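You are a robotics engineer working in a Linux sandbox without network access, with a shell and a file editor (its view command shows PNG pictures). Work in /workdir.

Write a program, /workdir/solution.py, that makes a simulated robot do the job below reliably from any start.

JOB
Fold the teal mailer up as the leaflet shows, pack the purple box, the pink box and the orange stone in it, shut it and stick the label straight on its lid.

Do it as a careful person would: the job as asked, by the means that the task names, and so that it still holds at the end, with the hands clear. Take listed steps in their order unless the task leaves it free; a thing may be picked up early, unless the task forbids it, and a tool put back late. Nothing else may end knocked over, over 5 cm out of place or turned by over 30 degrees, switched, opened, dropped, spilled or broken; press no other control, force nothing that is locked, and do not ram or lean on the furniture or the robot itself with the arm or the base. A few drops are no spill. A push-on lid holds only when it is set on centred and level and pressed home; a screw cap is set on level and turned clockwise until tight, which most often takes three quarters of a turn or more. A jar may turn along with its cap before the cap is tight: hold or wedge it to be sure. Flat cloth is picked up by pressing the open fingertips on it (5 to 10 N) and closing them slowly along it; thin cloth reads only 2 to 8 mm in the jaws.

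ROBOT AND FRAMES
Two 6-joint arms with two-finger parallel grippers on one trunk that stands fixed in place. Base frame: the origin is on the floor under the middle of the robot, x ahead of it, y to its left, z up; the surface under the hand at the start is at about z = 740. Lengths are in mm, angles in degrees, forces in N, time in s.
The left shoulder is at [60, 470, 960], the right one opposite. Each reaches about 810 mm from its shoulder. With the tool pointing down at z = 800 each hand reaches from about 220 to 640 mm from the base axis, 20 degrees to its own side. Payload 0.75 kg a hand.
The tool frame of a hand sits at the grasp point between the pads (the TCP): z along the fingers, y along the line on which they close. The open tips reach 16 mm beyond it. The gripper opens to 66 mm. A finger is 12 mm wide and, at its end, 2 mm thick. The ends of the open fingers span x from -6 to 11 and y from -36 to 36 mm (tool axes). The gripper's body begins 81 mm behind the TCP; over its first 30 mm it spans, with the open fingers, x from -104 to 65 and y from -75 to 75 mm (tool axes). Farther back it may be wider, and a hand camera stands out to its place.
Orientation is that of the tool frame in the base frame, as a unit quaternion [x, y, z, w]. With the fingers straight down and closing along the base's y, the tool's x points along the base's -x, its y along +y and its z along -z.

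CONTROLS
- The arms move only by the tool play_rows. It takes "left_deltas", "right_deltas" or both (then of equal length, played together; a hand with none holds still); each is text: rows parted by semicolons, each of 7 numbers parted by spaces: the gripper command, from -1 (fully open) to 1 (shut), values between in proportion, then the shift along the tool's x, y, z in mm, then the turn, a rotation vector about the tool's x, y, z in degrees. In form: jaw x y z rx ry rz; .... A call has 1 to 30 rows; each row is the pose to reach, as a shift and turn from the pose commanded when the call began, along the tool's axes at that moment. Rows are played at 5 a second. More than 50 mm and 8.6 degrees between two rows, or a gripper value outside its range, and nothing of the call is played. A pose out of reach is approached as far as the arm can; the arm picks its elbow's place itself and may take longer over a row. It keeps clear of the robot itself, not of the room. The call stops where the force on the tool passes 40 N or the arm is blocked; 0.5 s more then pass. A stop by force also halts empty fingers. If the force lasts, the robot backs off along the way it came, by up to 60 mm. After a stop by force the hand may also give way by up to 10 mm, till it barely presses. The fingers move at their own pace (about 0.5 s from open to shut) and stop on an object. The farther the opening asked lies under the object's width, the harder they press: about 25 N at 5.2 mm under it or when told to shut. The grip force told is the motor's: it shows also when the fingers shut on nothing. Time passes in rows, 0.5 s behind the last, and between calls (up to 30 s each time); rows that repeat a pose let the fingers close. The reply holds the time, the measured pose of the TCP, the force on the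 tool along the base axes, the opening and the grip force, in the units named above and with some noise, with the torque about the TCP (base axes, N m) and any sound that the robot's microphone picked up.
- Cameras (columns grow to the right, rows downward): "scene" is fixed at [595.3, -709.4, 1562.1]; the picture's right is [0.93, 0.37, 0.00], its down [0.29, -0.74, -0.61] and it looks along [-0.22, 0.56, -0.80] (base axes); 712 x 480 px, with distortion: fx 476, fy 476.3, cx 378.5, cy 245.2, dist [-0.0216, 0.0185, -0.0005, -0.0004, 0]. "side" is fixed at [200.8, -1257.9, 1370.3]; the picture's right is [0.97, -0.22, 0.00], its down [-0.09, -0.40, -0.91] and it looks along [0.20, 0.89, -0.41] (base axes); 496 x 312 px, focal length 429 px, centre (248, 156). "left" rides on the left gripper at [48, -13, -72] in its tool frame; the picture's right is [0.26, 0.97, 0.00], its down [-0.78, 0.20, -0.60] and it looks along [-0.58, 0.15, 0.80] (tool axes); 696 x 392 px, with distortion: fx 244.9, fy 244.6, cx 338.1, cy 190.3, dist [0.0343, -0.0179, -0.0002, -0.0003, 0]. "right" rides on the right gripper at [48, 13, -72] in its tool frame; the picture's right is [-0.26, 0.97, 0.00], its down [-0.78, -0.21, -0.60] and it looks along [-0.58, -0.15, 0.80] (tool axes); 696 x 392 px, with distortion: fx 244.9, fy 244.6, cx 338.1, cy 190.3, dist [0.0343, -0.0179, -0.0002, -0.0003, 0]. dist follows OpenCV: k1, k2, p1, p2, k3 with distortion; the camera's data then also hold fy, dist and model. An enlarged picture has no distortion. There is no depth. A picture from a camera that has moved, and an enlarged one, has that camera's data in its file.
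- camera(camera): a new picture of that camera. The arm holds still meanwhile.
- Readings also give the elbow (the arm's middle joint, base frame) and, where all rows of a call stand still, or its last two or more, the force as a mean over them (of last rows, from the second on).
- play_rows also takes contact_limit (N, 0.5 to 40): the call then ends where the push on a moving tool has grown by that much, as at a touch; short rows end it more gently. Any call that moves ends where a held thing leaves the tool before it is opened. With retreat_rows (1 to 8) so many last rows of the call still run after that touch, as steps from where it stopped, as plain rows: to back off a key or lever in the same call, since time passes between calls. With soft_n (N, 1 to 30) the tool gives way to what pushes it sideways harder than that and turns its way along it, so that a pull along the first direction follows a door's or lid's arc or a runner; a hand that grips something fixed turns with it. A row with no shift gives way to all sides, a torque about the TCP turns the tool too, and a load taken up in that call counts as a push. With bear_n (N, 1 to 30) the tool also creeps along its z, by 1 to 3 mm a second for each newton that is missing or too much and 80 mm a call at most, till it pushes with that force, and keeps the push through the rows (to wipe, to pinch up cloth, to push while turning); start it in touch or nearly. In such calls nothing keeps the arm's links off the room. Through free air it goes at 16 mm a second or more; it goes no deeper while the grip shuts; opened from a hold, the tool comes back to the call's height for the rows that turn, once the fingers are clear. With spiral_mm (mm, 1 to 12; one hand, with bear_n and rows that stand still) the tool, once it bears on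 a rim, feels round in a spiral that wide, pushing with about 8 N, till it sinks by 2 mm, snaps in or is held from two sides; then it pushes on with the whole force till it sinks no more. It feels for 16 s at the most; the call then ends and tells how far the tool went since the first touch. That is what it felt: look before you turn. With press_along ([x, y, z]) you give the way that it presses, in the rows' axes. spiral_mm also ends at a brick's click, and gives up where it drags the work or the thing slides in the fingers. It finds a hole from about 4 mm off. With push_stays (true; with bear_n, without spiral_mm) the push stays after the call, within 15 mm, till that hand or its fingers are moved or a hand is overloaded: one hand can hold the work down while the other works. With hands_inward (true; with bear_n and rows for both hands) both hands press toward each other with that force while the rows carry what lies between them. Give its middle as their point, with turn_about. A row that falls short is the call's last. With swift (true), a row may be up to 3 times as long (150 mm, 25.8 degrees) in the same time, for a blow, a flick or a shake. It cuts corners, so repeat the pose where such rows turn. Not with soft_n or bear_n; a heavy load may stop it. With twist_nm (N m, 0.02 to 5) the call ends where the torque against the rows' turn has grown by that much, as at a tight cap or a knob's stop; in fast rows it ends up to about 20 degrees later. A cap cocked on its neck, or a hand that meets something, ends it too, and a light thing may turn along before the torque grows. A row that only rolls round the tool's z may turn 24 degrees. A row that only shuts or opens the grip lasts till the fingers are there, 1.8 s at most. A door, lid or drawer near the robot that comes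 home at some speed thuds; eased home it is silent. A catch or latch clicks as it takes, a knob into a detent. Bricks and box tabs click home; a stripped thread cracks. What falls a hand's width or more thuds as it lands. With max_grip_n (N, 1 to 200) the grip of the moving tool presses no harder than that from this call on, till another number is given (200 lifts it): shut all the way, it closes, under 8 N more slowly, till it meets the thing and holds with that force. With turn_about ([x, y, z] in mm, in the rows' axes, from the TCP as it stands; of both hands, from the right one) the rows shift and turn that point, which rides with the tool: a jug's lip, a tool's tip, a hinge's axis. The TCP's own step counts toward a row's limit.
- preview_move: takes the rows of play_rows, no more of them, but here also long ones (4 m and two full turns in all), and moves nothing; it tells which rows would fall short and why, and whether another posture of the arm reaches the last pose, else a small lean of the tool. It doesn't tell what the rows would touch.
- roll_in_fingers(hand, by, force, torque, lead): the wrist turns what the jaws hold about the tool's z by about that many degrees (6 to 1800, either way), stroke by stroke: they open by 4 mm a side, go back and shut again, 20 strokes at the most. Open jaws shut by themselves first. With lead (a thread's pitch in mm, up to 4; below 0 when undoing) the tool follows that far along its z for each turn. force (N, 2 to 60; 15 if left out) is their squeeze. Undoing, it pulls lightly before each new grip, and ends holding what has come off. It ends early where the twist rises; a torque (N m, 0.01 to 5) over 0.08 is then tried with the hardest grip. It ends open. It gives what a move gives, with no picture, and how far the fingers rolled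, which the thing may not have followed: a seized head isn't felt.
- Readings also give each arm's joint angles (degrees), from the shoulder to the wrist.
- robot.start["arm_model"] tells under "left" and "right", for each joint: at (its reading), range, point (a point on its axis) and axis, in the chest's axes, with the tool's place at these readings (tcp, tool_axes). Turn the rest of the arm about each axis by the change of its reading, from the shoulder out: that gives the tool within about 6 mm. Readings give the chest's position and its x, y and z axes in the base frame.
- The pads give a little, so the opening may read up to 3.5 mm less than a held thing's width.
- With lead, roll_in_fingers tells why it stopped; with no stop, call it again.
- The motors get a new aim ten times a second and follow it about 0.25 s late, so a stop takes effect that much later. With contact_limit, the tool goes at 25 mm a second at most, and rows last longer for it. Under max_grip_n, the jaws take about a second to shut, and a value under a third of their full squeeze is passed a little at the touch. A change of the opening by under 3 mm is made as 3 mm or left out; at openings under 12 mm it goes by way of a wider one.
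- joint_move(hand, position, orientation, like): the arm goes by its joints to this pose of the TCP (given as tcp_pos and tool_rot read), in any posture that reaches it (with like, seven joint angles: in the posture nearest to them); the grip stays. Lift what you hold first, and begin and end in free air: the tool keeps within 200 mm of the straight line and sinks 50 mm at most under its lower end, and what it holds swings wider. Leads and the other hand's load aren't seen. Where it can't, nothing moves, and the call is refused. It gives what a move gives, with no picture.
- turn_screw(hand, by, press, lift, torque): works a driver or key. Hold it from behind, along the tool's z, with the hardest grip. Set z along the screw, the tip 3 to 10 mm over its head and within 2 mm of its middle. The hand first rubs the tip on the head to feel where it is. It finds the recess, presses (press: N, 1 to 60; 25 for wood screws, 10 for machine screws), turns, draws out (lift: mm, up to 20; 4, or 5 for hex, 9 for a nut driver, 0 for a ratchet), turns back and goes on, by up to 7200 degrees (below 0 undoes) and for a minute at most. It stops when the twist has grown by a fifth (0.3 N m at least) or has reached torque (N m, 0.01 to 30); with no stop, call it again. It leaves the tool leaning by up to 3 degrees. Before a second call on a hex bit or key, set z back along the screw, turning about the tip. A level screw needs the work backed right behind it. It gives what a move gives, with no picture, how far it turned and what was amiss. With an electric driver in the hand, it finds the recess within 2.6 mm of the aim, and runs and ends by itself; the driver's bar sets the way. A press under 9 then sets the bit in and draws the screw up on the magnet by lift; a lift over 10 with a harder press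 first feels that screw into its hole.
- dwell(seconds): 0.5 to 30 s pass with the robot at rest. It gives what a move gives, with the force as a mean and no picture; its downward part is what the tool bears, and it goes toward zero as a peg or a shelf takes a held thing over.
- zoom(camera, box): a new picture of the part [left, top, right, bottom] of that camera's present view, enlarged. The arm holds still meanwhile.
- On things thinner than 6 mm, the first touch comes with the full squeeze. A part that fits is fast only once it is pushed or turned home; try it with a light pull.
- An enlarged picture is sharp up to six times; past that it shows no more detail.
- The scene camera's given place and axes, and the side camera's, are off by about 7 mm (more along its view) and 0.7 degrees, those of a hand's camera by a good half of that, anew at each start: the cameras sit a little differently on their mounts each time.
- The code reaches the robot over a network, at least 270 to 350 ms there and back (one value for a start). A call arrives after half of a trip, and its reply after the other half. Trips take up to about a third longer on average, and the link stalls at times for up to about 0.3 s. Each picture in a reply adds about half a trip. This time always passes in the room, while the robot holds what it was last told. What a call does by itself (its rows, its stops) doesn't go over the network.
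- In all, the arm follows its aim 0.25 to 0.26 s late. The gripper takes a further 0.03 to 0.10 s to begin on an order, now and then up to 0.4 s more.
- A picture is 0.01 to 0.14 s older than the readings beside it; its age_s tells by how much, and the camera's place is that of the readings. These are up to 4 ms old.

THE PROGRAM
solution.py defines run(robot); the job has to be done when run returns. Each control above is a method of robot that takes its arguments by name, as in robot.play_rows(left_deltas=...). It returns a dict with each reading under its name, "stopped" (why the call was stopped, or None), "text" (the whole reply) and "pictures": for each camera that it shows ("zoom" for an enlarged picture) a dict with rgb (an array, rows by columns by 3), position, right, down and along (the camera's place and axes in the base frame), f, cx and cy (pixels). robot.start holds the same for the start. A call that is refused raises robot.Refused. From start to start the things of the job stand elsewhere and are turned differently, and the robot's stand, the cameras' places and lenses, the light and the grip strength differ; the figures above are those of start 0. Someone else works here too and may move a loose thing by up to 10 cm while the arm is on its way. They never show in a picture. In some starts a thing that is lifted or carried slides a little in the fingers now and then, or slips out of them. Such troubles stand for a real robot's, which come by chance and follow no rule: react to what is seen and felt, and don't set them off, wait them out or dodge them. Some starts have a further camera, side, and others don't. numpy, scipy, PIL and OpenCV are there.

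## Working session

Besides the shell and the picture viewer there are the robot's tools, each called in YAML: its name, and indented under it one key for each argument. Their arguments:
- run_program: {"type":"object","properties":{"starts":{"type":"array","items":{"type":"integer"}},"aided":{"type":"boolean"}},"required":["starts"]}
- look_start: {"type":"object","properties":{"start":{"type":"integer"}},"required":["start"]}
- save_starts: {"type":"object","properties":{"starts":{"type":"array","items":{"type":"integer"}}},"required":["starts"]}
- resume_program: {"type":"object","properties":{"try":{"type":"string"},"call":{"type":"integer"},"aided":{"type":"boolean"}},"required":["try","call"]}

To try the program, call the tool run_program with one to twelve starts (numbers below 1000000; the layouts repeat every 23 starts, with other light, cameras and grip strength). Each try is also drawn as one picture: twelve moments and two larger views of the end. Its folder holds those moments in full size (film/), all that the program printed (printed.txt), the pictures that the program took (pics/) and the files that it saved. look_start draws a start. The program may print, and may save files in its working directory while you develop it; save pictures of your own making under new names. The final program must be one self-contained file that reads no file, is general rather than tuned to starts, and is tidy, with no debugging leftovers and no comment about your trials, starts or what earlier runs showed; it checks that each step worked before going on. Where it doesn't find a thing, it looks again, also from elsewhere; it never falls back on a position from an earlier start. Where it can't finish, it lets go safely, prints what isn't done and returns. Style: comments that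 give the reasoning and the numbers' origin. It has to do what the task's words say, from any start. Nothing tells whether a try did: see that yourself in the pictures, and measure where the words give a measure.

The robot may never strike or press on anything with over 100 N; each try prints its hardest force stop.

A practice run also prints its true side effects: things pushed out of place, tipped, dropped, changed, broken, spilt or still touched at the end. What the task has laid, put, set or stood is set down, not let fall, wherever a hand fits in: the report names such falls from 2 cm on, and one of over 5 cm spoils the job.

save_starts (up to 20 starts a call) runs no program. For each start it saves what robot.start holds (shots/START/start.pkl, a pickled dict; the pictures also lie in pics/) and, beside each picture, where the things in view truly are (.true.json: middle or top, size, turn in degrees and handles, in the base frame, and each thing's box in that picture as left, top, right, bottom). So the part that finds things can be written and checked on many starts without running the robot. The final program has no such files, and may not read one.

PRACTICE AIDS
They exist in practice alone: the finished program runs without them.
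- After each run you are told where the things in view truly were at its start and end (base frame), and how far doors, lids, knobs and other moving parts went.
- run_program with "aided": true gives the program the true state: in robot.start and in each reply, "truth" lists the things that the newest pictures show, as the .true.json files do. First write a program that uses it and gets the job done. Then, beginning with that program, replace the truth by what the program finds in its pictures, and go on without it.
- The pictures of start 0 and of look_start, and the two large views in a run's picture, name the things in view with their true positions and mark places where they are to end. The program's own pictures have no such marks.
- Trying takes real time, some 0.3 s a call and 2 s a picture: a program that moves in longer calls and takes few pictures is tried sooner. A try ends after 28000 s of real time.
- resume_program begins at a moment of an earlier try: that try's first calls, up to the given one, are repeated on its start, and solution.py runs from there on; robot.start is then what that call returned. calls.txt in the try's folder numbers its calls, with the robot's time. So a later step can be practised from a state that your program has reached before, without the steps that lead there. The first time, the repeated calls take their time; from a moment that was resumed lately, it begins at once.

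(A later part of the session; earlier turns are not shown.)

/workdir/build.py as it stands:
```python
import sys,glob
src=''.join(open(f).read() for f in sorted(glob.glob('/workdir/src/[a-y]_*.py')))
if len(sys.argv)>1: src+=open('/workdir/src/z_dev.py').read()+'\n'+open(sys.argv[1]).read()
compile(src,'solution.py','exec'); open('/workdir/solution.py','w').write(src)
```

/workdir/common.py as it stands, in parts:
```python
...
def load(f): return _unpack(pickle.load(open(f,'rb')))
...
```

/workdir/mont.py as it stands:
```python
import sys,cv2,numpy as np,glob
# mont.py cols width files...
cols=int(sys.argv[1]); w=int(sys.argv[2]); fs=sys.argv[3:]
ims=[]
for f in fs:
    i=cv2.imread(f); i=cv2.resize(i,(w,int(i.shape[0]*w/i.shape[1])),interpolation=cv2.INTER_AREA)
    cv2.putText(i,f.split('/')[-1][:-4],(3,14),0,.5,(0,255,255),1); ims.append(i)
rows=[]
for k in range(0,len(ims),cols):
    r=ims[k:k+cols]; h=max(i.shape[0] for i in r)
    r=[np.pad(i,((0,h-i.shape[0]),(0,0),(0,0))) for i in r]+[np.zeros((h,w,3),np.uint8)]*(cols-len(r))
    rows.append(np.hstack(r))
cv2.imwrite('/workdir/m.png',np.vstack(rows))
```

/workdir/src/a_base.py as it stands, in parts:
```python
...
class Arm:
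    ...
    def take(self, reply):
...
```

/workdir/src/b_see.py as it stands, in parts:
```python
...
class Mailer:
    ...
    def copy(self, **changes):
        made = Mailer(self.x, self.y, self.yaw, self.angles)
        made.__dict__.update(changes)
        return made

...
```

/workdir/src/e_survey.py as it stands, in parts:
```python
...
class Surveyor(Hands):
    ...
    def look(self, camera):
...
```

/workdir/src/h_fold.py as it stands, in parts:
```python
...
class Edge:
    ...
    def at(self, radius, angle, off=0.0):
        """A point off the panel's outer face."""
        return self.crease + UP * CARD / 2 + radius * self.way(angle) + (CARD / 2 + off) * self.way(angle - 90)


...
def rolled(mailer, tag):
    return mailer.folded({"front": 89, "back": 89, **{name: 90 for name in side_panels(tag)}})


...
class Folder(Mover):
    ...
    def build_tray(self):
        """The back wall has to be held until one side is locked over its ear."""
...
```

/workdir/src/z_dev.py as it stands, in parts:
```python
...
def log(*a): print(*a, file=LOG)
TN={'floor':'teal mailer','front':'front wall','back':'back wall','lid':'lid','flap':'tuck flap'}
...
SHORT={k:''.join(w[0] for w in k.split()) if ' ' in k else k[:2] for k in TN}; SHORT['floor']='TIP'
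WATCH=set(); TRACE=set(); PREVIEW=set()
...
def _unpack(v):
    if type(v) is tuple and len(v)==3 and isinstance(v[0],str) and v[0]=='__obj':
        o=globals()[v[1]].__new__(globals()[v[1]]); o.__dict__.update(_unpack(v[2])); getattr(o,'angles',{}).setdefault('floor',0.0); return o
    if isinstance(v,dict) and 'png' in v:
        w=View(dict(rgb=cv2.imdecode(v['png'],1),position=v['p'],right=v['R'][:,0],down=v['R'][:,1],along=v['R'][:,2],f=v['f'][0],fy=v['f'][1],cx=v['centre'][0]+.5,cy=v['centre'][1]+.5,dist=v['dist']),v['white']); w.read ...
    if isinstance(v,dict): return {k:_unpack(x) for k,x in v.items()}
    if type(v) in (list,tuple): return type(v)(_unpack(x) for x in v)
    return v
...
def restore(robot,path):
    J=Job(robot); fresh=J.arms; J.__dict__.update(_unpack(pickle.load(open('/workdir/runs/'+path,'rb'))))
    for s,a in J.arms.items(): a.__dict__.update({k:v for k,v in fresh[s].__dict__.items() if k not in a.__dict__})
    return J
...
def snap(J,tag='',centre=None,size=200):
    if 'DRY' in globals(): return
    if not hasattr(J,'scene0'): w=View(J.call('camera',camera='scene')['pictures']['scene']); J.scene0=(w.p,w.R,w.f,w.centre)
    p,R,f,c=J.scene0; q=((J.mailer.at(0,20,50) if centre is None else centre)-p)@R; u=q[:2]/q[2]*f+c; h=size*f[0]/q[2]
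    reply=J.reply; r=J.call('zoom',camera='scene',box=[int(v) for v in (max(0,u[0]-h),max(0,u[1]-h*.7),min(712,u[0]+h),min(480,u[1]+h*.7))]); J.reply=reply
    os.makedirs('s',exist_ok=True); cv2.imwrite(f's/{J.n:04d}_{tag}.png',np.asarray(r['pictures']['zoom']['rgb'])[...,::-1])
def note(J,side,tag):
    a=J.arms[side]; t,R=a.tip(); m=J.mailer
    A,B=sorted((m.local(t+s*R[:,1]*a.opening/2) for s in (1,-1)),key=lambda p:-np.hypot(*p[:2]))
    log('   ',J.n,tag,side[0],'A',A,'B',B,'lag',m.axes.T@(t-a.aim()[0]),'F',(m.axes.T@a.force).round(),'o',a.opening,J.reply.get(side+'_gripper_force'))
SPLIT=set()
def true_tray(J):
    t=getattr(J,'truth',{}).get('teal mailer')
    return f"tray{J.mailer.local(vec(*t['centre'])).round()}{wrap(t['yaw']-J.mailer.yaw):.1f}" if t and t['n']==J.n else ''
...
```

```bash
cd /workdir; W=170 ./S 127; sed -n '/STEP 4 /,$p' runs/127_start63/log.txt | cut -c1-200
```

```text
== 127_start59 L13
[3 @81]  TROUBLE 91 the orange stone is not in the jaws ['crease', 'staged', 'carry', 'clear', 'put_aside', 'shift']
[20 @527]    544 stuck [20.   8.5 62.6] -3.0 0.68 (377,1,-91) tray[-0. -0.  1.]-0.2 (([22.,  7., 77.]), (-3.2))
[20 @527]    547 stuck [17.5  1.5 62.6] 0.0 0.75 (377,0,-91) tray[-1.  0.  1.]-0.2 (([19.,  2., 78.]), (-0.2))
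[20 @527]    551 stuck [17.5  2.5 62.6] 0.5 0.78 (377,2,-91) tray[1. 0. 1.]-0.1 (([20.,  4., 77.]), (0.9))
[21 @558]    601 stuck [21.   1.5 62.6] 0.0 0.9 (380,0,-91) tray[-1. -3.  1.]-0.4 (([18., -2., 59.]), (-0.4))
[21 @558]END 22 @601
== 127_start60 L14
[4 @116]  TROUBLE 164 the front has not stayed up ['crease']
[14 @449]  TROUBLE 462 the left arm stopped short: stopped in row 5 (left hand): the held thing left the tool ['pack', 'shift', 'go', 'play', 'send']
[20 @557]    572 stuck [24.4 -2.6 62.6] -0.5 0.63 (382,6,-89) tray[-3.  7.  1.]1.4 (([20.,  6., 83.]), (1.4))
[20 @557]    576 stuck [18.  12.5 62.6] 0.0 0.59 (382,6,-89) tray[-3.  7.  1.]1.5 (([13., 13., 83.]), (1.5))
[20 @557]    580 stuck [17.4 -5.  62.6] 0.0 0.6 (382,6,-89) tray[-3.  7.  1.]1.4 (([12.,  4., 83.]), (2.4))
[20 @557]    584 stuck [20.  12.5 62.6] 0.0 0.58 (382,6,-90) tray[-3.  7.  1.]1.6 (([13., 13., 83.]), (2.6))
[20 @557]    588 stuck [17.9 -5.  62.6] 0.0 0.63 (382,6,-89) tray[-3.  7.  1.]1.4 (([12.,  4., 83.]), (2.4))
[20 @557]    591 stuck [18.   8.5 62.6] 0.0 0.59 (382,6,-89) tray[-3.  7.  1.]1.4 (([13., 13., 83.]), (1.4))
[21 @598]    641 stuck [17.5  1.  62.6] 0.0 0.86 (379,0,-89) tray[-9.  9.  1.]1.4 (([ 7.,  9., 59.]), (1.4))
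[21 @598]END 22 @641
== 127_start61 L15
[20 @492]    509 stuck [19.5 -2.  62.6] -1.0 0.69 (377,1,-90) tray[6. 1. 1.]-0.7 (([28.,  0., 80.]), (-0.7))
[20 @492]    513 stuck [18.   3.  62.6] 0.5 0.65 (378,-1,-90) tray[4. 0. 1.]-0.7 (([24.,  5., 81.]), (0.3))
[21 @520]    563 stuck [23.  -1.  62.6] 0.5 0.81 (378,1,-90) tray[ 5. -0.  1.]-0.9 (([26., -3., 59.]), (0.1))
[21 @520]END 22 @563
== 127_start62 L16
[3 @80]  TROUBLE 90 the pink box is not in the jaws ['crease', 'staged', 'carry', 'clear', 'put_aside', 'shift']
[4 @147]  TROUBLE 197 the front has not stayed up ['crease']
[20 @552]    566 stuck [20.  10.5 62.6] -3.0 0.75 (381,32,-91) tray[ 3. -2.  1.]-0.1 (([25.,  7., 76.]), (-3.1))
[20 @552]    570 stuck [18.5  1.5 62.6] 0.5 0.78 (380,32,-91) tray[ 3. -2.  1.]-0.3 (([24., -0., 77.]), (-0.3))
[20 @552]    574 stuck [17.5  2.5 62.6] 0.0 0.81 (380,31,-91) tray[ 2. -2.  1.]-0.2 (([22., -0., 76.]), (-0.2))
[21 @582]    625 stuck [17.   2.5 62.6] -0.5 0.86 (380,31,-91) tray[ 3. -1.  1.]-0.5 (([23., -0., 59.]), (-1.5))
[21 @582]END 22 @625
== 127_start63 L17
[1 @52]  ! 62 stopped in row 2 (left hand): the force on the tool passed its limit at 45 N (the readings are from after the stop) None 
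[1 @52]  TROUBLE 64 the left arm stopped short: stopped in row 2 (left hand): the force on the tool passed its limit at 45 N (the readings are from after the stop) ['make
[5 @181]  TROUBLE 187 the left hand has not got hold of the card ['crease', 'staged', 'carry', 'take_hold']
[10 @290]  ! 355 stopped in row 17 (right hand): the force on the tool passed its limit at 40 N (the readings are from after the stop) None 
[10 @290]  TROUBLE 357 the right arm stopped short: stopped in row 17 (right hand): the force on the tool passed its limit at 40 N (the readings are from after the stop) 
[10 @290]  TROUBLE 371 the right hand has not got hold of the card ['build_tray', 'hold_wall', 'take_hold']
[10 @290]  TROUBLE 416 the right side has not closed over the ears ['build_tray', 'roll']
[10 @290]  TROUBLE 428 the right hand has not got hold of the card ['build_tray', 'hold_wall', 'take_hold']
[10 @290]  TROUBLE 461 the right side has not closed over the ears ['build_tray', 'roll']
[10 @290]  TROUBLE 505 the right side has not closed over the ears ['build_tray', 'roll']
== 127_start64 L18
[12 @318]  ! 331 stopped in row 1 (right hand): the held thing left the tool thud 
[12 @318]  TROUBLE 333 the right arm stopped short: stopped in row 1 (right hand): the held thing left the tool ['pack', 'shift', 'travel', 'play', 'send']
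[20 @503]    521 stuck [20.1  1.6 62.6] -2.0 0.7 (375,1,-92) tray[ 1. -2.  1.]0.4 (([23.,  2., 80.]), (-1.6))
[20 @503]    525 stuck [18.1  6.5 62.6] 0.0 0.71 (375,1,-92) tray[ 1. -2.  1.]0.3 (([22.,  3., 79.]), (0.3))
[20 @503]    529 stuck [20.6  0.1 62.6] -0.5 0.74 (375,1,-92) tray[ 1. -2.  1.]0.3 (([24., -1., 79.]), (0.3))
[20 @503]    533 stuck [17.5  2.5 62.6] 0.5 0.73 (375,2,-92) tray[ 2. -2.  1.]0.2 (([22.,  1., 78.]), (1.2))
[21 @541]    584 stuck [21.1  2.1 62.6] 0.0 0.87 (376,3,-92) tray[ 1. -2.  1.]-0.0 (([21., -1., 59.]), (-0.0))
[21 @541]END 22 @584
== 127_start65 L19
[20 @459]    475 stuck [18.7 -6.5 62.6] 0.0 0.63 (355,-1,-91) tray[-3.  1.  1.]0.2 (([19., -3., 82.]), (0.2))
[20 @459]    478 stuck [19.   2.5 62.6] 0.5 0.66 (355,-1,-91) tray[-3.  1.  1.]0.0 (([19.,  7., 83.]), (1.0))
[21 @485]    528 stuck [23.1 -0.9 62.6] 0.5 0.83 (355,1,-91) tray[-1.  1.  1.]-0.1 (([20., -0., 59.]), (-0.1))
[21 @485]END 22 @528
== 127_start66 L20
[1 @52]  TROUBLE 61 the purple box is not in the jaws ['make_handle', 'clear', 'put_aside', 'shift']
[20 @541]    557 stuck [20.8 -0.1 62.6] -2.0 0.73 (382,2,-87) tray[-3. -4.  1.]0.5 (([19., -4., 78.]), (-0.5))
[20 @541]    560 stuck [18.   2.5 62.6] 0.0 0.73 (382,3,-87) tray[-3. -4.  1.]0.3 (([17., -1., 80.]), (1.3))
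[21 @567]    610 stuck [21.8 -0.7 62.6] 0.0 0.86 (384,7,-87) tray[-1. -4.  1.]0.5 (([19., -6., 59.]), (-0.5))
[21 @567]END 22 @610
STEP 4 @135 folding the front t=0 cpu=30
    135 carry (354,166,-101) -> (405,210,-78)
    138 rec purple box 3 (array([-3.6, -3.1,  0. ]), np.float64(0.0))
    138 shift purple box [537. 374.] -> [561. 459.]
    140 rec purple box 1 (array([-4.2, -3.2,  0. ]), np.float64(0.0))
    154 hold left [-90.  81.  33.] 1.7
    160 loc (404,211,-78) d1 e(-4.8,-1.2,-0.3) 549:0.88 beR88/86
    160 plan fold the front infl 44r
    181 loc (419,218,-77) d16 e(-2.4,-1.7,0.3) 709:0.84 fr81/60
STEP 5 @181 folding the front ear L t=0 cpu=51
    181 carry (419,218,-77) -> (380,120,-90)
    187 hold left [ 60. -59.  40.] 0.0
    187 plan fold the front ear L infl
  TROUBLE 187 the left hand has not got hold of the card ['crease', 'staged', 'carry', 'take_hold']
    194 loc (420,222,-75) d4 e(-4.0,-1.2,0.3) 480:0.64 fr64/48
    194 carry (420,222,-75) -> (405,150,-102)
    199 hold left [ 61. -67.  38.] 2.6
    205 loc (412,149,-102) d7 e(-5.4,-0.7,-0.1) 599:0.87 beR85/86
    205 plan fold the front ear L infl 29l
    221 loc (415,147,-101) d4 e(-6.3,-1.7,-0.2) 591:0.87 feL89/92
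STEP 6 @221 folding the front ear R t=0 cpu=70
    221 plan fold the front ear R 23r
    238 loc (417,148,-101) d2 e(-5.3,-1.6,0.3) 671:0.90 feR91/91
STEP 7 @238 folding the outer L t=0 cpu=72
    238 plan fold the outer L 6l
    241 rec purple box 2 (array([-2.2, -2.2,  0. ]), np.float64(-1.0))
    241 shift purple box [562. 460.] -> [611. 409.]
    243 rec purple box 2 (array([-4. , -3.3,  0. ]), np.float64(-1.0))
    271 loc (417,147,-100) d1 e(-6.6,-1.7,0.2) 660:0.92 661:0.92 oL37/36
STEP 8 @271 folding the outer R t=0 cpu=77
    271 plan fold the outer R 21r
    290 loc (420,148,-100) d3 e(-7.1,-1.9,0.2) 665:0.89 666:0.90 oR37/35
STEP 9 @290 fetching the goods t=0 cpu=79
STEP 10 @290 raising the walls and rolling the sides t=0 cpu=80
    290 plan bend the back wall 40l
    310 loc (417,151,-98) d4 e(-5.4,-1.3,-0.0) 562:0.85 ba38/37 oL31/30
BENT @310
    310 carry (417,151,-98) -> (380,150,-78)
    315 hold left [ 60. -70.  36.] 2.3
    321 loc (387,144,-80) d9 e(-5.6,-1.8,-0.3) 550:0.96 fr59/60 beL87/87
    321 plan raise the walls infl 134l
    337 loc (388,145,-80) d2 e(-5.5,-1.6,-0.7) 338:0.83 338:0.83 340:0.83 fr87/85 ba87/88
BRACED @337 left
  ! 355 stopped in row 17 (right hand): the force on the tool passed its limit at 40 N (the readings are from after the stop); the commanded pose is now the measured one None 
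  TROUBLE 357 the right arm stopped short: stopped in row 17 (right hand): the force on the tool passed its limit at 40 N (the readings are from after the stop); the commanded pose is now the measured
    366 loc (399,151,-84) d12 e(-5.3,-1.2,-0.2) 553:0.68 542:0.88 fr59/60 ba44/44 beR90/73 oR50/52 tR27/46 iR80/58
  TROUBLE 371 the right hand has not got hold of the card ['build_tray', 'hold_wall', 'take_hold']
    381 loc (411,183,-85) d35 e(-5.1,-1.8,0.0) 332:0.44 555:0.82 ba39/40 oL28/29 feR90/71 beR90/66 oR18/17 tR35/60 iR74/48
BENT @381
    381 carry (411,183,-85) -> (405,120,-90)
    386 hold left [ 30. -71.  36.] 2.0
    392 loc (406,120,-90) d1 e(-4.8,-1.8,-0.2) 522:0.80 feR87/71 beR90/67 tR38/60 iR72/48
    392 plan raise the walls infl 71l
    408 loc (409,122,-89) d3 e(-4.4,-1.4,-0.2) 309:0.71 322:0.74 fr87/86 ba86/88 feR86/71 beR90/67 oR12/12 iR70/48
BRACED @408 left
  TROUBLE 416 the right side has not closed over the ears ['build_tray', 'roll']
    425 loc (397,124,-95) d12 e(-4.4,-0.8,-0.2) 474:0.78 565:0.85 fr61/60 ba45/44 feR77/78 beR90/66 tR34/56 iR75/52
  TROUBLE 428 the right hand has not got hold of the card ['build_tray', 'hold_wall', 'take_hold']
    437 loc (397,125,-95) d1 e(-4.4,-1.2,-0.2) 525:0.74 533:0.75 tL3/1 iL4/1 feR77/91 beR90/66 tR33/56 iR74/52
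BENT @437
    437 plan raise the walls 89l
    453 loc (399,125,-94) d3 e(-4.7,-0.4,-0.7) 303:0.71 311:0.72 fr86/86 ba87/88 beL91/89 feR83/91 beR90/67 iR74/52
BRACED @453 left
  TROUBLE 461 the right side has not closed over the ears ['build_tray', 'roll']
    470 loc (350,118,-100) d50 e(-19.1,1.7,0.3) 132:0.17 491:0.75 TIP43/42 fr50/51 ba43/42 feL84/89 feR89/91 beR84/75 tR32/53 iR71/48
BENT @470
    470 carry (350,118,-100) -> (355,120,-90)
    476 hold left [-91.  81.  33.] 1.7
    482 loc (354,122,-90) d3 e(-18.9,-0.6,-0.3) 602:0.76 feL84/89 beL87/89 beR84/75 tR33/53 iR70/48
    482 plan raise the walls infl 69l
    498 loc (356,122,-89) d2 e(-5.5,-0.5,-0.6) 340:0.82 340:0.82 TIP0/0 fr86/85 ba87/88 feL84/89 beR74/74 iR71/48
BRACED @498 left
  TROUBLE 505 the right side has not closed over the ears ['build_tray', 'roll']
```

```bash
cd /workdir; cat > x.py <<'EOF'
def run(robot):
    global JOB
    J=JOB=self=restore(robot,'127_start63/ck_r.pkl')
EOF
grep -n "BRACED\|STEP 10" runs/127_start63/log.txt; python3 mont.py 3 520 runs/127_start63/s/035*.png runs/127_start63/s/037*.png runs/127_start63/s/04*.png runs/127_start63/s/05*.png; sed -n '350,358p' runs/127_start63/calls.txt | cut -c1-250
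```

```text
53:STEP 10 @290 raising the walls and rolling the sides t=0 cpu=80
62:BRACED @337 left
74:BRACED @408 left
82:BRACED @453 left
91:BRACED @498 left
350 976.7 s play_rows
351 980.2 s play_rows
352 982.9 s play_rows
353 984.4 s play_rows
354 985.6 s play_rows
355 989.9 s play_rows
356 991.0 s joint_move
357 992.0 s joint_move
358 992.4 s zoom
```

View /workdir/m.png

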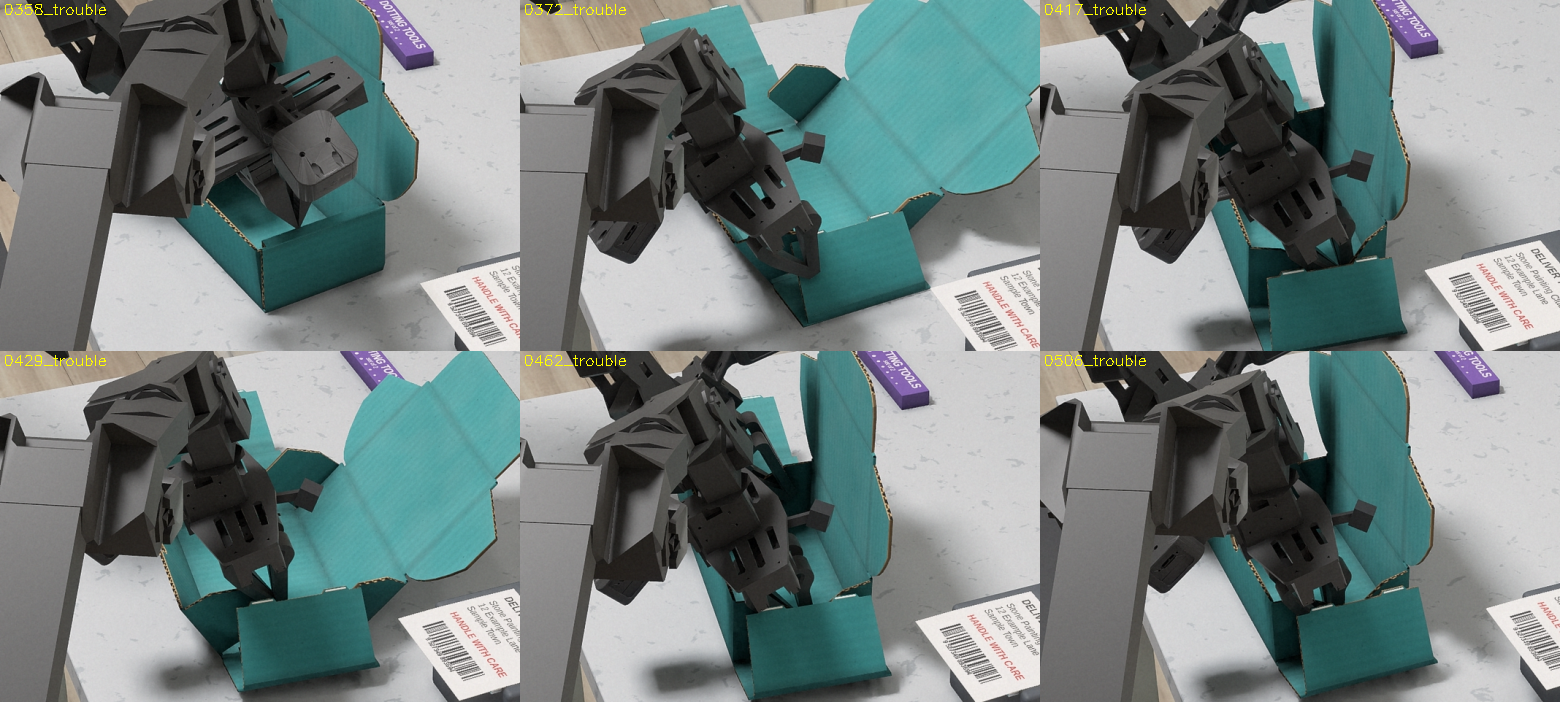

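```bash
cd /workdir; cat > x.py <<'EOF'
def run(robot):
    global JOB
    J=JOB=self=restore(robot,'127_start63/ck_10.pkl')
    for s,a in J.arms.items(): a.take(robot.start)
    WATCH.add('roll'); SPLIT.add('roll9')
    try: J.build_tray()
    except Trouble as e: log('TROUBLE',e)
EOF
python3 build.py x.py
```

```text
(no output)
```

resume_program:
  try: "127_start63"
  call: 290
  aided: true

```text
start 63: the program ran to its end; ended at 1116 s after 165 calls; force stops 1, the hardest at 45 N; side effects: none; picture: runs/128_start63/film.png
truly, at the start (base frame, mm): teal mailer middle [343.0, 92.0, 741.0], turned -68.0 degrees; purple box middle [541.0, 377.0, 748.0], turned -80.0 degrees; teal mailer inside top [347.0, 94.0, 743.0], turned -68.0 degrees; pink box middle [330.0, -287.0, 748.0], turned 38.0 degrees; orange stone middle [330.0, -158.0, 749.0], turned 5.0 degrees; label middle [493.0, -103.0, 815.0], turned -88.0 degrees; teal mailer right front ear middle [313.0, -43.0, 741.0], turned to -0.0 degrees (shut 90.0, open 0.0); teal mailer right inner wall middle [415.0, -80.0, 741.0], turned to 0.0 degrees (shut 90.0, open 0.0); teal mailer right wall top middle [403.0, -51.0, 741.0], turned to 0.0 degrees (shut 90.0, open 0.0); teal mailer right outer wall middle [390.0, -21.0, 741.0], turned to -0.0 degrees (shut 90.0, open 0.0); teal mailer left outer wall middle [297.0, 205.0, 741.0], turned to -0.0 degrees (shut 90.0, open 0.0); teal mailer front wall middle [268.0, 61.0, 741.0], turned to -0.0 degrees (shut 90.0, open 0.0); teal mailer back wall middle [419.0, 123.0, 741.0], turned to -0.0 degrees (shut 90.0, open 0.0); label feeder middle [530.0, -102.0, 777.0], turned -88.0 degrees; teal mailer left front ear middle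 [226.0, 166.0, 741.0], turned to -0.0 degrees (shut 90.0, open 0.0); teal mailer left back ear middle [374.0, 227.0, 741.0], turned to 0.0 degrees (shut 90.0, open 0.0)
truly, at the end (base frame, mm): teal mailer middle [393.0, 151.0, 741.0], turned -80.0 degrees; purple box middle [613.0, 410.0, 748.0], turned -90.0 degrees; teal mailer inside top [397.0, 151.0, 743.0], turned -80.0 degrees; pink box middle [330.0, -287.0, 748.0], turned 38.0 degrees; orange stone middle [466.0, -311.0, 749.0], turned -90.0 degrees; label middle [493.0, -103.0, 815.0], turned -88.0 degrees; teal mailer right wall top middle [409.0, 62.0, 799.0], turned to 91.8 degrees (shut 90.0, open 0.0); teal mailer right lid wing middle [465.0, 59.0, 851.0], turned to 0.5 degrees (shut 90.0, open 0.0); teal mailer left wall top middle [377.0, 239.0, 799.0], turned to 93.7 degrees (shut 90.0, open 0.0); teal mailer left lid wing middle [427.0, 262.0, 851.0], turned to 1.2 degrees (shut 90.0, open 0.0); teal mailer right front ear middle [380.0, 57.0, 769.0], turned to 89.4 degrees (shut 90.0, open 0.0); teal mailer left front ear middle [347.0, 234.0, 769.0], turned to 89.4 degrees (shut 90.0, open 0.0); teal mailer right outer wall middle [410.0, 59.0, 771.0], turned to 89.5 degrees (shut 90.0, open 0.0); teal mailer right inner wall middle [409.0, 66.0, 771.0], turned to 87.5 degrees (shut 90.0, open 0.0); teal mailer tuck flap middle [447.0, 161.0, 927.0], turned to 0.1 degrees (shut 90.0, open 0.0); teal mailer left outer wall middle [376.0, 243.0, 771.0], turned to 89.5 degrees (shut 90.0, open 0.0)
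truly, parts that move: teal mailer right front ear turns from 90 (shut) to 0 (open) degrees: -0 at the start, -0 to 172 on the way, 89.4 at the end; teal mailer right inner wall turns from 90 (shut) to 0 (open) degrees: 0 at the start, 0 to 110.5 on the way, 87.5 at the end; teal mailer right wall top turns from 90 (shut) to 0 (open) degrees: 0 at the start, 0 to 99.2 on the way, 91.8 at the end; teal mailer right outer wall turns from 90 (shut) to 0 (open) degrees: -0 at the start, -0 to 90.4 on the way, 89.5 at the end; teal mailer left outer wall turns from 90 (shut) to 0 (open) degrees: -0 at the start, -0 to 90.4 on the way, 89.5 at the end; teal mailer front wall turns from 90 (shut) to 0 (open) degrees: -0 at the start, -0 to 118.3 on the way, 89.3 at the end; teal mailer back wall turns from 90 (shut) to 0 (open) degrees: -0 at the start, -0.1 to 89.3 on the way, 89.3 at the end; teal mailer left front ear turns from 90 (shut) to 0 (open) degrees: -0 at the start, -0 to 172 on the way, 89.4 at the end
```

```bash
cd /workdir; W=170 ./L 6 300 | sed 's/feL[0-9]* beL[0-9]* oL[0-9]* //' | head -70
```

```text
/workdir/runs/128_start63
    290 plan bend the back wall 40l
    309 loc (417,150,-99) d4 e(-5.9,-1.5,-0.6) 574:0.86 ba37/36 oL30/29
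BENT @309
    309 carry (417,150,-99) -> (380,150,-78)
    314 hold left [ 61. -70.  36.] 2.3
    320 loc (388,145,-81) d9 e(-5.2,-1.1,-0.5) 544:0.94 fr59/60 beL87/87
    320 plan raise the walls infl 134l
    335 loc (388,147,-80) d2 e(-5.0,-1.5,0.0) 337:0.81 341:0.82 fr87/86 ba87/88
BRACED @335 left
    337 roll8 r A [232.   -6.5  44.9] B [212.7  -7.   46. ] lag [3.4 1.  0.9] F [ 2. -0.  4.] o 19.4 0.0
         tray[-0.  6.  1.]1.0 ba88 oR30
    339 roll9 r A [218.1  -4.6  65.1] B [198.5  -4.9  66.3] lag [ 4.2  3.  -0.5] F [-0.  1. -2.] o 19.7 0.0
         tray[-0.  7.  1.]1.0 ba88 oR43
    341 roll9 r A [198.2  -4.9  82.1] B [178.5  -5.3  83.3] lag [ 3.4  2.6 -1.5] F [ 5. -3.  1.] o 19.7 0.0
         tray[-0.  7.  1.]1.0 ba87 oR53
    343 roll9 r A [176.8  -4.5  97.6] B [157.1  -4.9  98.9] lag [4.5 3.  0.5] F [ 5. -4.  2.] o 19.7 0.0
         tray[-0.  7.  1.]1.0 ba87 tR5 iR4
    345 roll9 r A [150.9  -4.6 105.7] B [131.2  -5.  107. ] lag [3.5 2.9 0.3] F [ 6. -4.  0.] o 19.7 0.0
         tray[-0.  7.  1.]1.0 ba87 tR6 iR6
    347 roll9 r A [123.8  -4.5 107.6] B [104.2  -4.9 108.8] lag [ 2.6  3.  -0.6] F [ 7. -5. -0.] o 19.7 0.1
         tray[-0.  7.  2.]1.0 oR86 tR6 iR6
    349 roll9 r A [127.9  -4.4 104.8] B [ 83.3  -5.3 107.6] lag [ 2.3  2.5 -0.5] F [ 8. -4.  1.] o 44.7 0.0
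         tray[-0.  7.  2.]1.0 oR90 tR11 iR10
    351 roll9 r A [133.3  -3.8  99.2] B [ 68.   -5.  103.3] lag [2.1 2.7 2. ] F [ 7. -6.  2.] o 65.5 0.0
         tray[-1.  7.  1.]1.0 feR91 oR90 tR25 iR14
    353 roll9 r A [122.3  -3.6  88.1] B [56.9 -4.8 92.2] lag [3.3 2.9 2.5] F [ 6. -4.  3.] o 65.5 0.0
         tray[-1.  7.  1.]1.0 feR91 oR90 tR44 iR14
    355 roll9 r A [113.6  -3.1  71.7] B [48.3 -4.6 76.2] lag [2.3 3.2 1.7] F [ 6. -4.  4.] o 65.5 0.0
         tray[-1.  7.  1.]1.0 feR91 beR90 oR90 tR64 iR13
    357 roll9 r A [111.7  -3.2  59.6] B [46.4 -4.8 64.1] lag [2.4 3.1 1.3] F [ 7. -4.  2.] o 65.5 0.0
         tray[-1.  7.  1.]1.0 feR91 beR90 oR90 tR80 iR12
    359 roll9 r A [104.2  -3.6  44.3] B [46.9 -4.6 48.2] lag [1.  3.1 2.9] F [ 8. -5.  3.] o 57.4 0.1
         tray[-1.  7.  1.]1.0 feR91 beR90 oR90 tR98 iR11
    361 roll9 r A [96.2 -3.5 36.4] B [51.6 -4.7 39.4] lag [0.2 3.3 4.9] F [ 7. -5.  5.] o 44.7 0.5
         tray[-1.  7.  1.]1.0 feR90 beR90 oR90 tR99 iR24
    363 roll9 r A [97.  -3.8 26.9] B [58.6 -4.6 29.6] lag [2.  3.3 0.9] F [-1.  2.  3.] o 38.6 0.6
         tray[-2.  9.  1.]1.0 feR90 beR90 oR90 tR99 iR40
    365 roll9 r A [95.2 -4.7 23.8] B [64.3 -5.6 26. ] lag [0.2 2.4 3. ] F [-9.  6. -2.] o 31.0 1.0
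         tray[-2. 10.  1.]1.0 feR90 beR90 oR90 tR99 iR50
    367 roll9 r A [95.  -4.4 22.9] B [69.6 -5.  24.7] lag [-0.7  2.9  5.1] F [-8.  6.  0.] o 25.5 0.7
         tray[-3. 10.  1.]2.0 feR89 beR89 oR89 tR98 iR62
    369 roll11 r A [95.6 -7.9 23.1] B [80.  -8.  24.5] lag [-6.3  6.3 16.6] F [-3.  2.  3.] o 15.7 28.9
         tray[-1.  7.  1.]1.0 feR89 beR89 oR89 tR78 iR91
    371 roll11 r A [95.3 -7.7 23.4] B [85.8 -8.2 24.7] lag [-4.1  5.9 16.7] F [-8.  6.  6.] o 9.6 33.0
         tray[-1.  7.  2.]1.0 feR90 beR90 oR90 tR70 iR110
  ! 373 None click, click 
    373 roll11 r A [95.4 -6.9 23.9] B [86.7 -6.8 23.4] lag [1.1 6.3 6.8] F [ 8. -4.  6.] o 8.7 30.0
         tray[-2.  8.  1.]1.0 feR90 beR90 oR90 tR80 iR100
    375 roll15 r A [95.5 -7.1 23.5] B [86.2 -6.7 23.1] lag [ 3.7 11.3 10.8] F [-0.  0. 13.] o 9.3 9.6
         tray[-2.  8.  1.]1.0 feR90 beR90 oR90 tR80 iR100
    381 roll23 r A [ 88.  -19.4  71.4] B [ 88.  -19.4  71.4] lag [0.5 0.6 1.4] F [ 1. -1. -2.] o 0.0 13.6
         tray[-2.  8.  1.]1.0 feR89 beR89 oR90 tR80 iR99
    383 roll24 r A [ 86.1 -19.5  61. ] B [ 86.1 -19.5  61. ] lag [-10.4  19.5  38.3] F [-5.  6. 23.] o 0.0 13.8
         tray[-2.  8.  1.]1.0 feR89 beR89 oR89 tR92 iR87
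    385 roll25 r A [ 88.7 -19.2 100.5] B [ 88.7 -19.2 100.5] lag [ 1.2  0.8 -1.5] F [-1.  1. -4.] o 0.0 14.0
         tray[-0.  6.  1.]-0.0 feR89 oR90 tR92 iR87
    395 loc (388,149,-79) d2 e(-5.7,-1.1,0.7) 304:0.75 beR90/89 oR90/90 tR90/93 iR90/88
    397 roll8 l A [-232.7   -9.2   35.9] B [-213.    -9.4   37.1] lag [-0.2 -1.4 -0.5] F [0. 1. 3.] o 19.7 0.0
         tray[0. 6. 1.]-0.7 fr87 oL29 feR89 beR89 oR90 tR93 iR88
    399 roll9 l A [-219.4   -7.8   59.5] B [-200.1   -8.    60.9] lag [-1.4 -0.1 -0.8] F [-2. -0. -3.] o 19.4 0.0
         tray[0. 6. 1.]-0.7 fr87 oL35 feR89 beR89 oR90 tR93 iR88
    401 roll9 l A [-199.5   -7.9   81.5] B [-180.1   -8.1   82.8] lag [-0.9 -0.1  1.1] F [-2.  1. -3.] o 19.4 0.0
         tray[0. 7. 1.]-0.7 fr87 oL48 feR89 beR89 oR90 tR93 iR88
    403 roll9 l A [-176.8   -8.1   96.1] B [-157.5   -8.4   97.4] lag [-1.7 -0.4  0.5] F [-5. -4.  5.] o 19.4 0.0
         tray[1. 7. 1.]-0.7 fr87 tL8 iL7 feR89 beR89 oR90 tR93 iR88
    405 roll9 l A [-150.    -6.9  105. ] B [-130.7   -7.2  106.3] lag [-1.1  0.8  0. ] F [-4. -3.  2.] o 19.4 0.0
         tray[1. 7. 1.]-0.7 fr87 tL8 iL8 feR89 beR89 oR90 tR93 iR88
    407 roll9 l A [-123.4   -7.9  108.4] B [-103.8   -8.1  109.6] lag [-2.2 -0.1  0.2] F [-3. -3.  0.] o 19.7 0.2
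         tray[1. 7. 1.]-0.7 oL81 tL8 iL7 feR89 beR89 oR90 tR93 iR88
```

```bash
cd /workdir; for d in runs/12[047]_*; do echo -n "$(basename $d): "; sed -n '/^BRACED/,/STEP 11/p' $d/log.txt | awk '/^BRACED/{b=substr($2,2); printf "B%s ",$3} /click/{printf "%d:%d ",$2-b,gsub(/click/,"")} /loc/{if(!/BRACED/){printf "| "; b=$1}} END{print ""}'; done; cat > x.py <<'EOF'
def run(robot):
    global JOB
    J=JOB=self=restore(robot,'127_start63/ck_10.pkl')
    J.mailer=rolled(_unpack(pickle.load(open('/workdir/runs/127_start63/v/0337_loc.pkl','rb')))['after'],'R')
    for s,a in J.arms.items(): a.take(robot.start); a.q_aim=a.q.copy()
    J.n=354
    for c in ('scene','left','right','side'):
        try: v=J.look(c); os.makedirs('s',exist_ok=True); cv2.imwrite(f's/{c}.png',v.rgb[...,::-1])
        except Exception as e: log(e)
    snap(J,'a',J.mailer.at(80,0,30),90); note(J,'right','now')
    T=J.truth; log(true_tray(J),*[f"{SHORT[k]}{T[v].get('now',0):.1f}" for k,v in TN.items() if v in T and T[v]['n']>=354])
EOF
python3 build.py x.py
```

```text
120_start47: 
120_start49: Bleft 7:2 | 12:2 | 
120_start50: Bleft 13:2 | 7:2 | 
120_start52: 
120_start53: Bleft 8:2 | 11:2 | 
120_start56: 
124_start47: Bleft 7:2 | 7:2 | 
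124_start48: Bleft 7:2 | 7:2 | 
124_start51: 
124_start52: Bleft 8:2 | 12:2 | 
124_start54: 
124_start55: Bleft 8:2 | 7:2 | 
124_start57: 
124_start58: 
127_start59: Bleft 7:2 | 8:2 | 
127_start60: Bleft 7:2 | 7:2 | 
127_start61: Bleft 8:2 | 7:2 | 
127_start62: Bleft 7:2 | 7:2 | 
127_start63: Bleft | | | | Bleft | | | Bleft | | | Bleft 
127_start64: Bright 11:2 | 7:2 | 
127_start65: Bleft 8:2 | 7:2 | 
127_start66: Bleft 8:2 | 7:2 | 
```

resume_program:
  try: "127_start63"
  call: 353
  aided: true

```text
start 63: the program ran to its end; ended at 988 s after 5 calls; force stops 0; side effects: parcel left back ear is still touched; picture: runs/129_start63/film.png
truly, at the start (base frame, mm): teal mailer middle [343.0, 92.0, 741.0], turned -68.0 degrees; purple box middle [541.0, 377.0, 748.0], turned -80.0 degrees; teal mailer inside top [347.0, 94.0, 743.0], turned -68.0 degrees; pink box middle [330.0, -287.0, 748.0], turned 38.0 degrees; orange stone middle [330.0, -158.0, 749.0], turned 5.0 degrees; label middle [493.0, -103.0, 815.0], turned -88.0 degrees; teal mailer right front ear middle [313.0, -43.0, 741.0], turned to -0.0 degrees (shut 90.0, open 0.0); teal mailer right inner wall middle [415.0, -80.0, 741.0], turned to 0.0 degrees (shut 90.0, open 0.0); teal mailer right wall top middle [403.0, -51.0, 741.0], turned to 0.0 degrees (shut 90.0, open 0.0); teal mailer right outer wall middle [390.0, -21.0, 741.0], turned to -0.0 degrees (shut 90.0, open 0.0); teal mailer left outer wall middle [297.0, 205.0, 741.0], turned to -0.0 degrees (shut 90.0, open 0.0); teal mailer front wall middle [268.0, 61.0, 741.0], turned to -0.0 degrees (shut 90.0, open 0.0); teal mailer back wall middle [419.0, 123.0, 741.0], turned to -0.0 degrees (shut 90.0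, open 0.0); label feeder middle [530.0, -102.0, 777.0], turned -88.0 degrees; teal mailer left front ear middle [226.0, 166.0, 741.0], turned to -0.0 degrees (shut 90.0, open 0.0); teal mailer left back ear middle [374.0, 227.0, 741.0], turned to 0.0 degrees (shut 90.0, open 0.0)
truly, at the end (base frame, mm): teal mailer middle [410.0, 144.0, 742.0], turned -70.0 degrees; purple box middle [613.0, 410.0, 748.0], turned -90.0 degrees; teal mailer inside top [414.0, 146.0, 743.0], turned -70.0 degrees; pink box middle [330.0, -287.0, 748.0], turned 38.0 degrees; orange stone middle [466.0, -311.0, 749.0], turned -90.0 degrees; label middle [493.0, -103.0, 815.0], turned -88.0 degrees; teal mailer left back ear middle [407.0, 243.0, 770.0], turned to 81.5 degrees (shut 90.0, open 0.0); teal mailer left outer wall middle [370.0, 256.0, 756.0], turned to 29.9 degrees (shut 90.0, open 0.0); teal mailer left front ear middle [350.0, 219.0, 770.0], turned to 88.9 degrees (shut 90.0, open 0.0); teal mailer left wall top middle [360.0, 282.0, 772.0], turned to 1.0 degrees (shut 90.0, open 0.0); teal mailer right wall top middle [440.0, 59.0, 800.0], turned to 81.3 degrees (shut 90.0, open 0.0); teal mailer left lid wing middle [428.0, 260.0, 851.0], turned to 1.3 degrees (shut 90.0, open 0.0); teal mailer left inner wall middle [351.0, 308.0, 789.0], turned to 1.1 degrees (shut 90.0, open 0.0); teal mailer right front ear middle [411.0, 49.0, 770.0], turned to 89.4 degrees (shut 90.0, open 0.0); teal mailer right inner wall middle [439.0, 63.0, 772.0], turned to 97.9 degrees (shut 90.0, open 0.0); teal mailer back wall middle [460.0, 162.0, 771.0], turned to 87.6 degrees (shut 90.0, open 0.0)
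truly, parts that move: teal mailer right front ear turns from 90 (shut) to 0 (open) degrees: -0 at the start, -0 to 90.8 on the way, 89.4 at the end; teal mailer right inner wall turns from 90 (shut) to 0 (open) degrees: 0 at the start, 0 to 107.2 on the way, 97.9 at the end; teal mailer right wall top turns from 90 (shut) to 0 (open) degrees: 0 at the start, 0 to 98.9 on the way, 81.3 at the end; teal mailer right outer wall turns from 90 (shut) to 0 (open) degrees: -0 at the start, -0 to 90.4 on the way, 89.6 at the end; teal mailer left outer wall turns from 90 (shut) to 0 (open) degrees: -0 at the start, -0 to 35.2 on the way, 29.9 at the end; teal mailer front wall turns from 90 (shut) to 0 (open) degrees: -0 at the start, -0 to 91 on the way, 86.7 at the end; teal mailer back wall turns from 90 (shut) to 0 (open) degrees: -0 at the start, -0.1 to 89.4 on the way, 87.6 at the end; teal mailer left front ear turns from 90 (shut) to 0 (open) degrees: -0 at the start, -0 to 92 on the way, 88.9 at the end
```

```bash
cd /workdir; W=200 ./L 2 700
```

```text
/workdir/runs/129_start63
    359 now r A [ 89.5 -13.2 101.6] B [ 89.5 -13.2 101.6] lag [ 0.2 -0.1  0.4] F [ 9. -6. -1.] o 0.0 None
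tray[ 5. 21.  2.]9.7 TIP0.0 ba87.6 feL88.9 beL81.5 oL29.9 tL1.0 iL1.1 wL1.3 feR89.4 oR89.6 tR81.3 iR97.9
```

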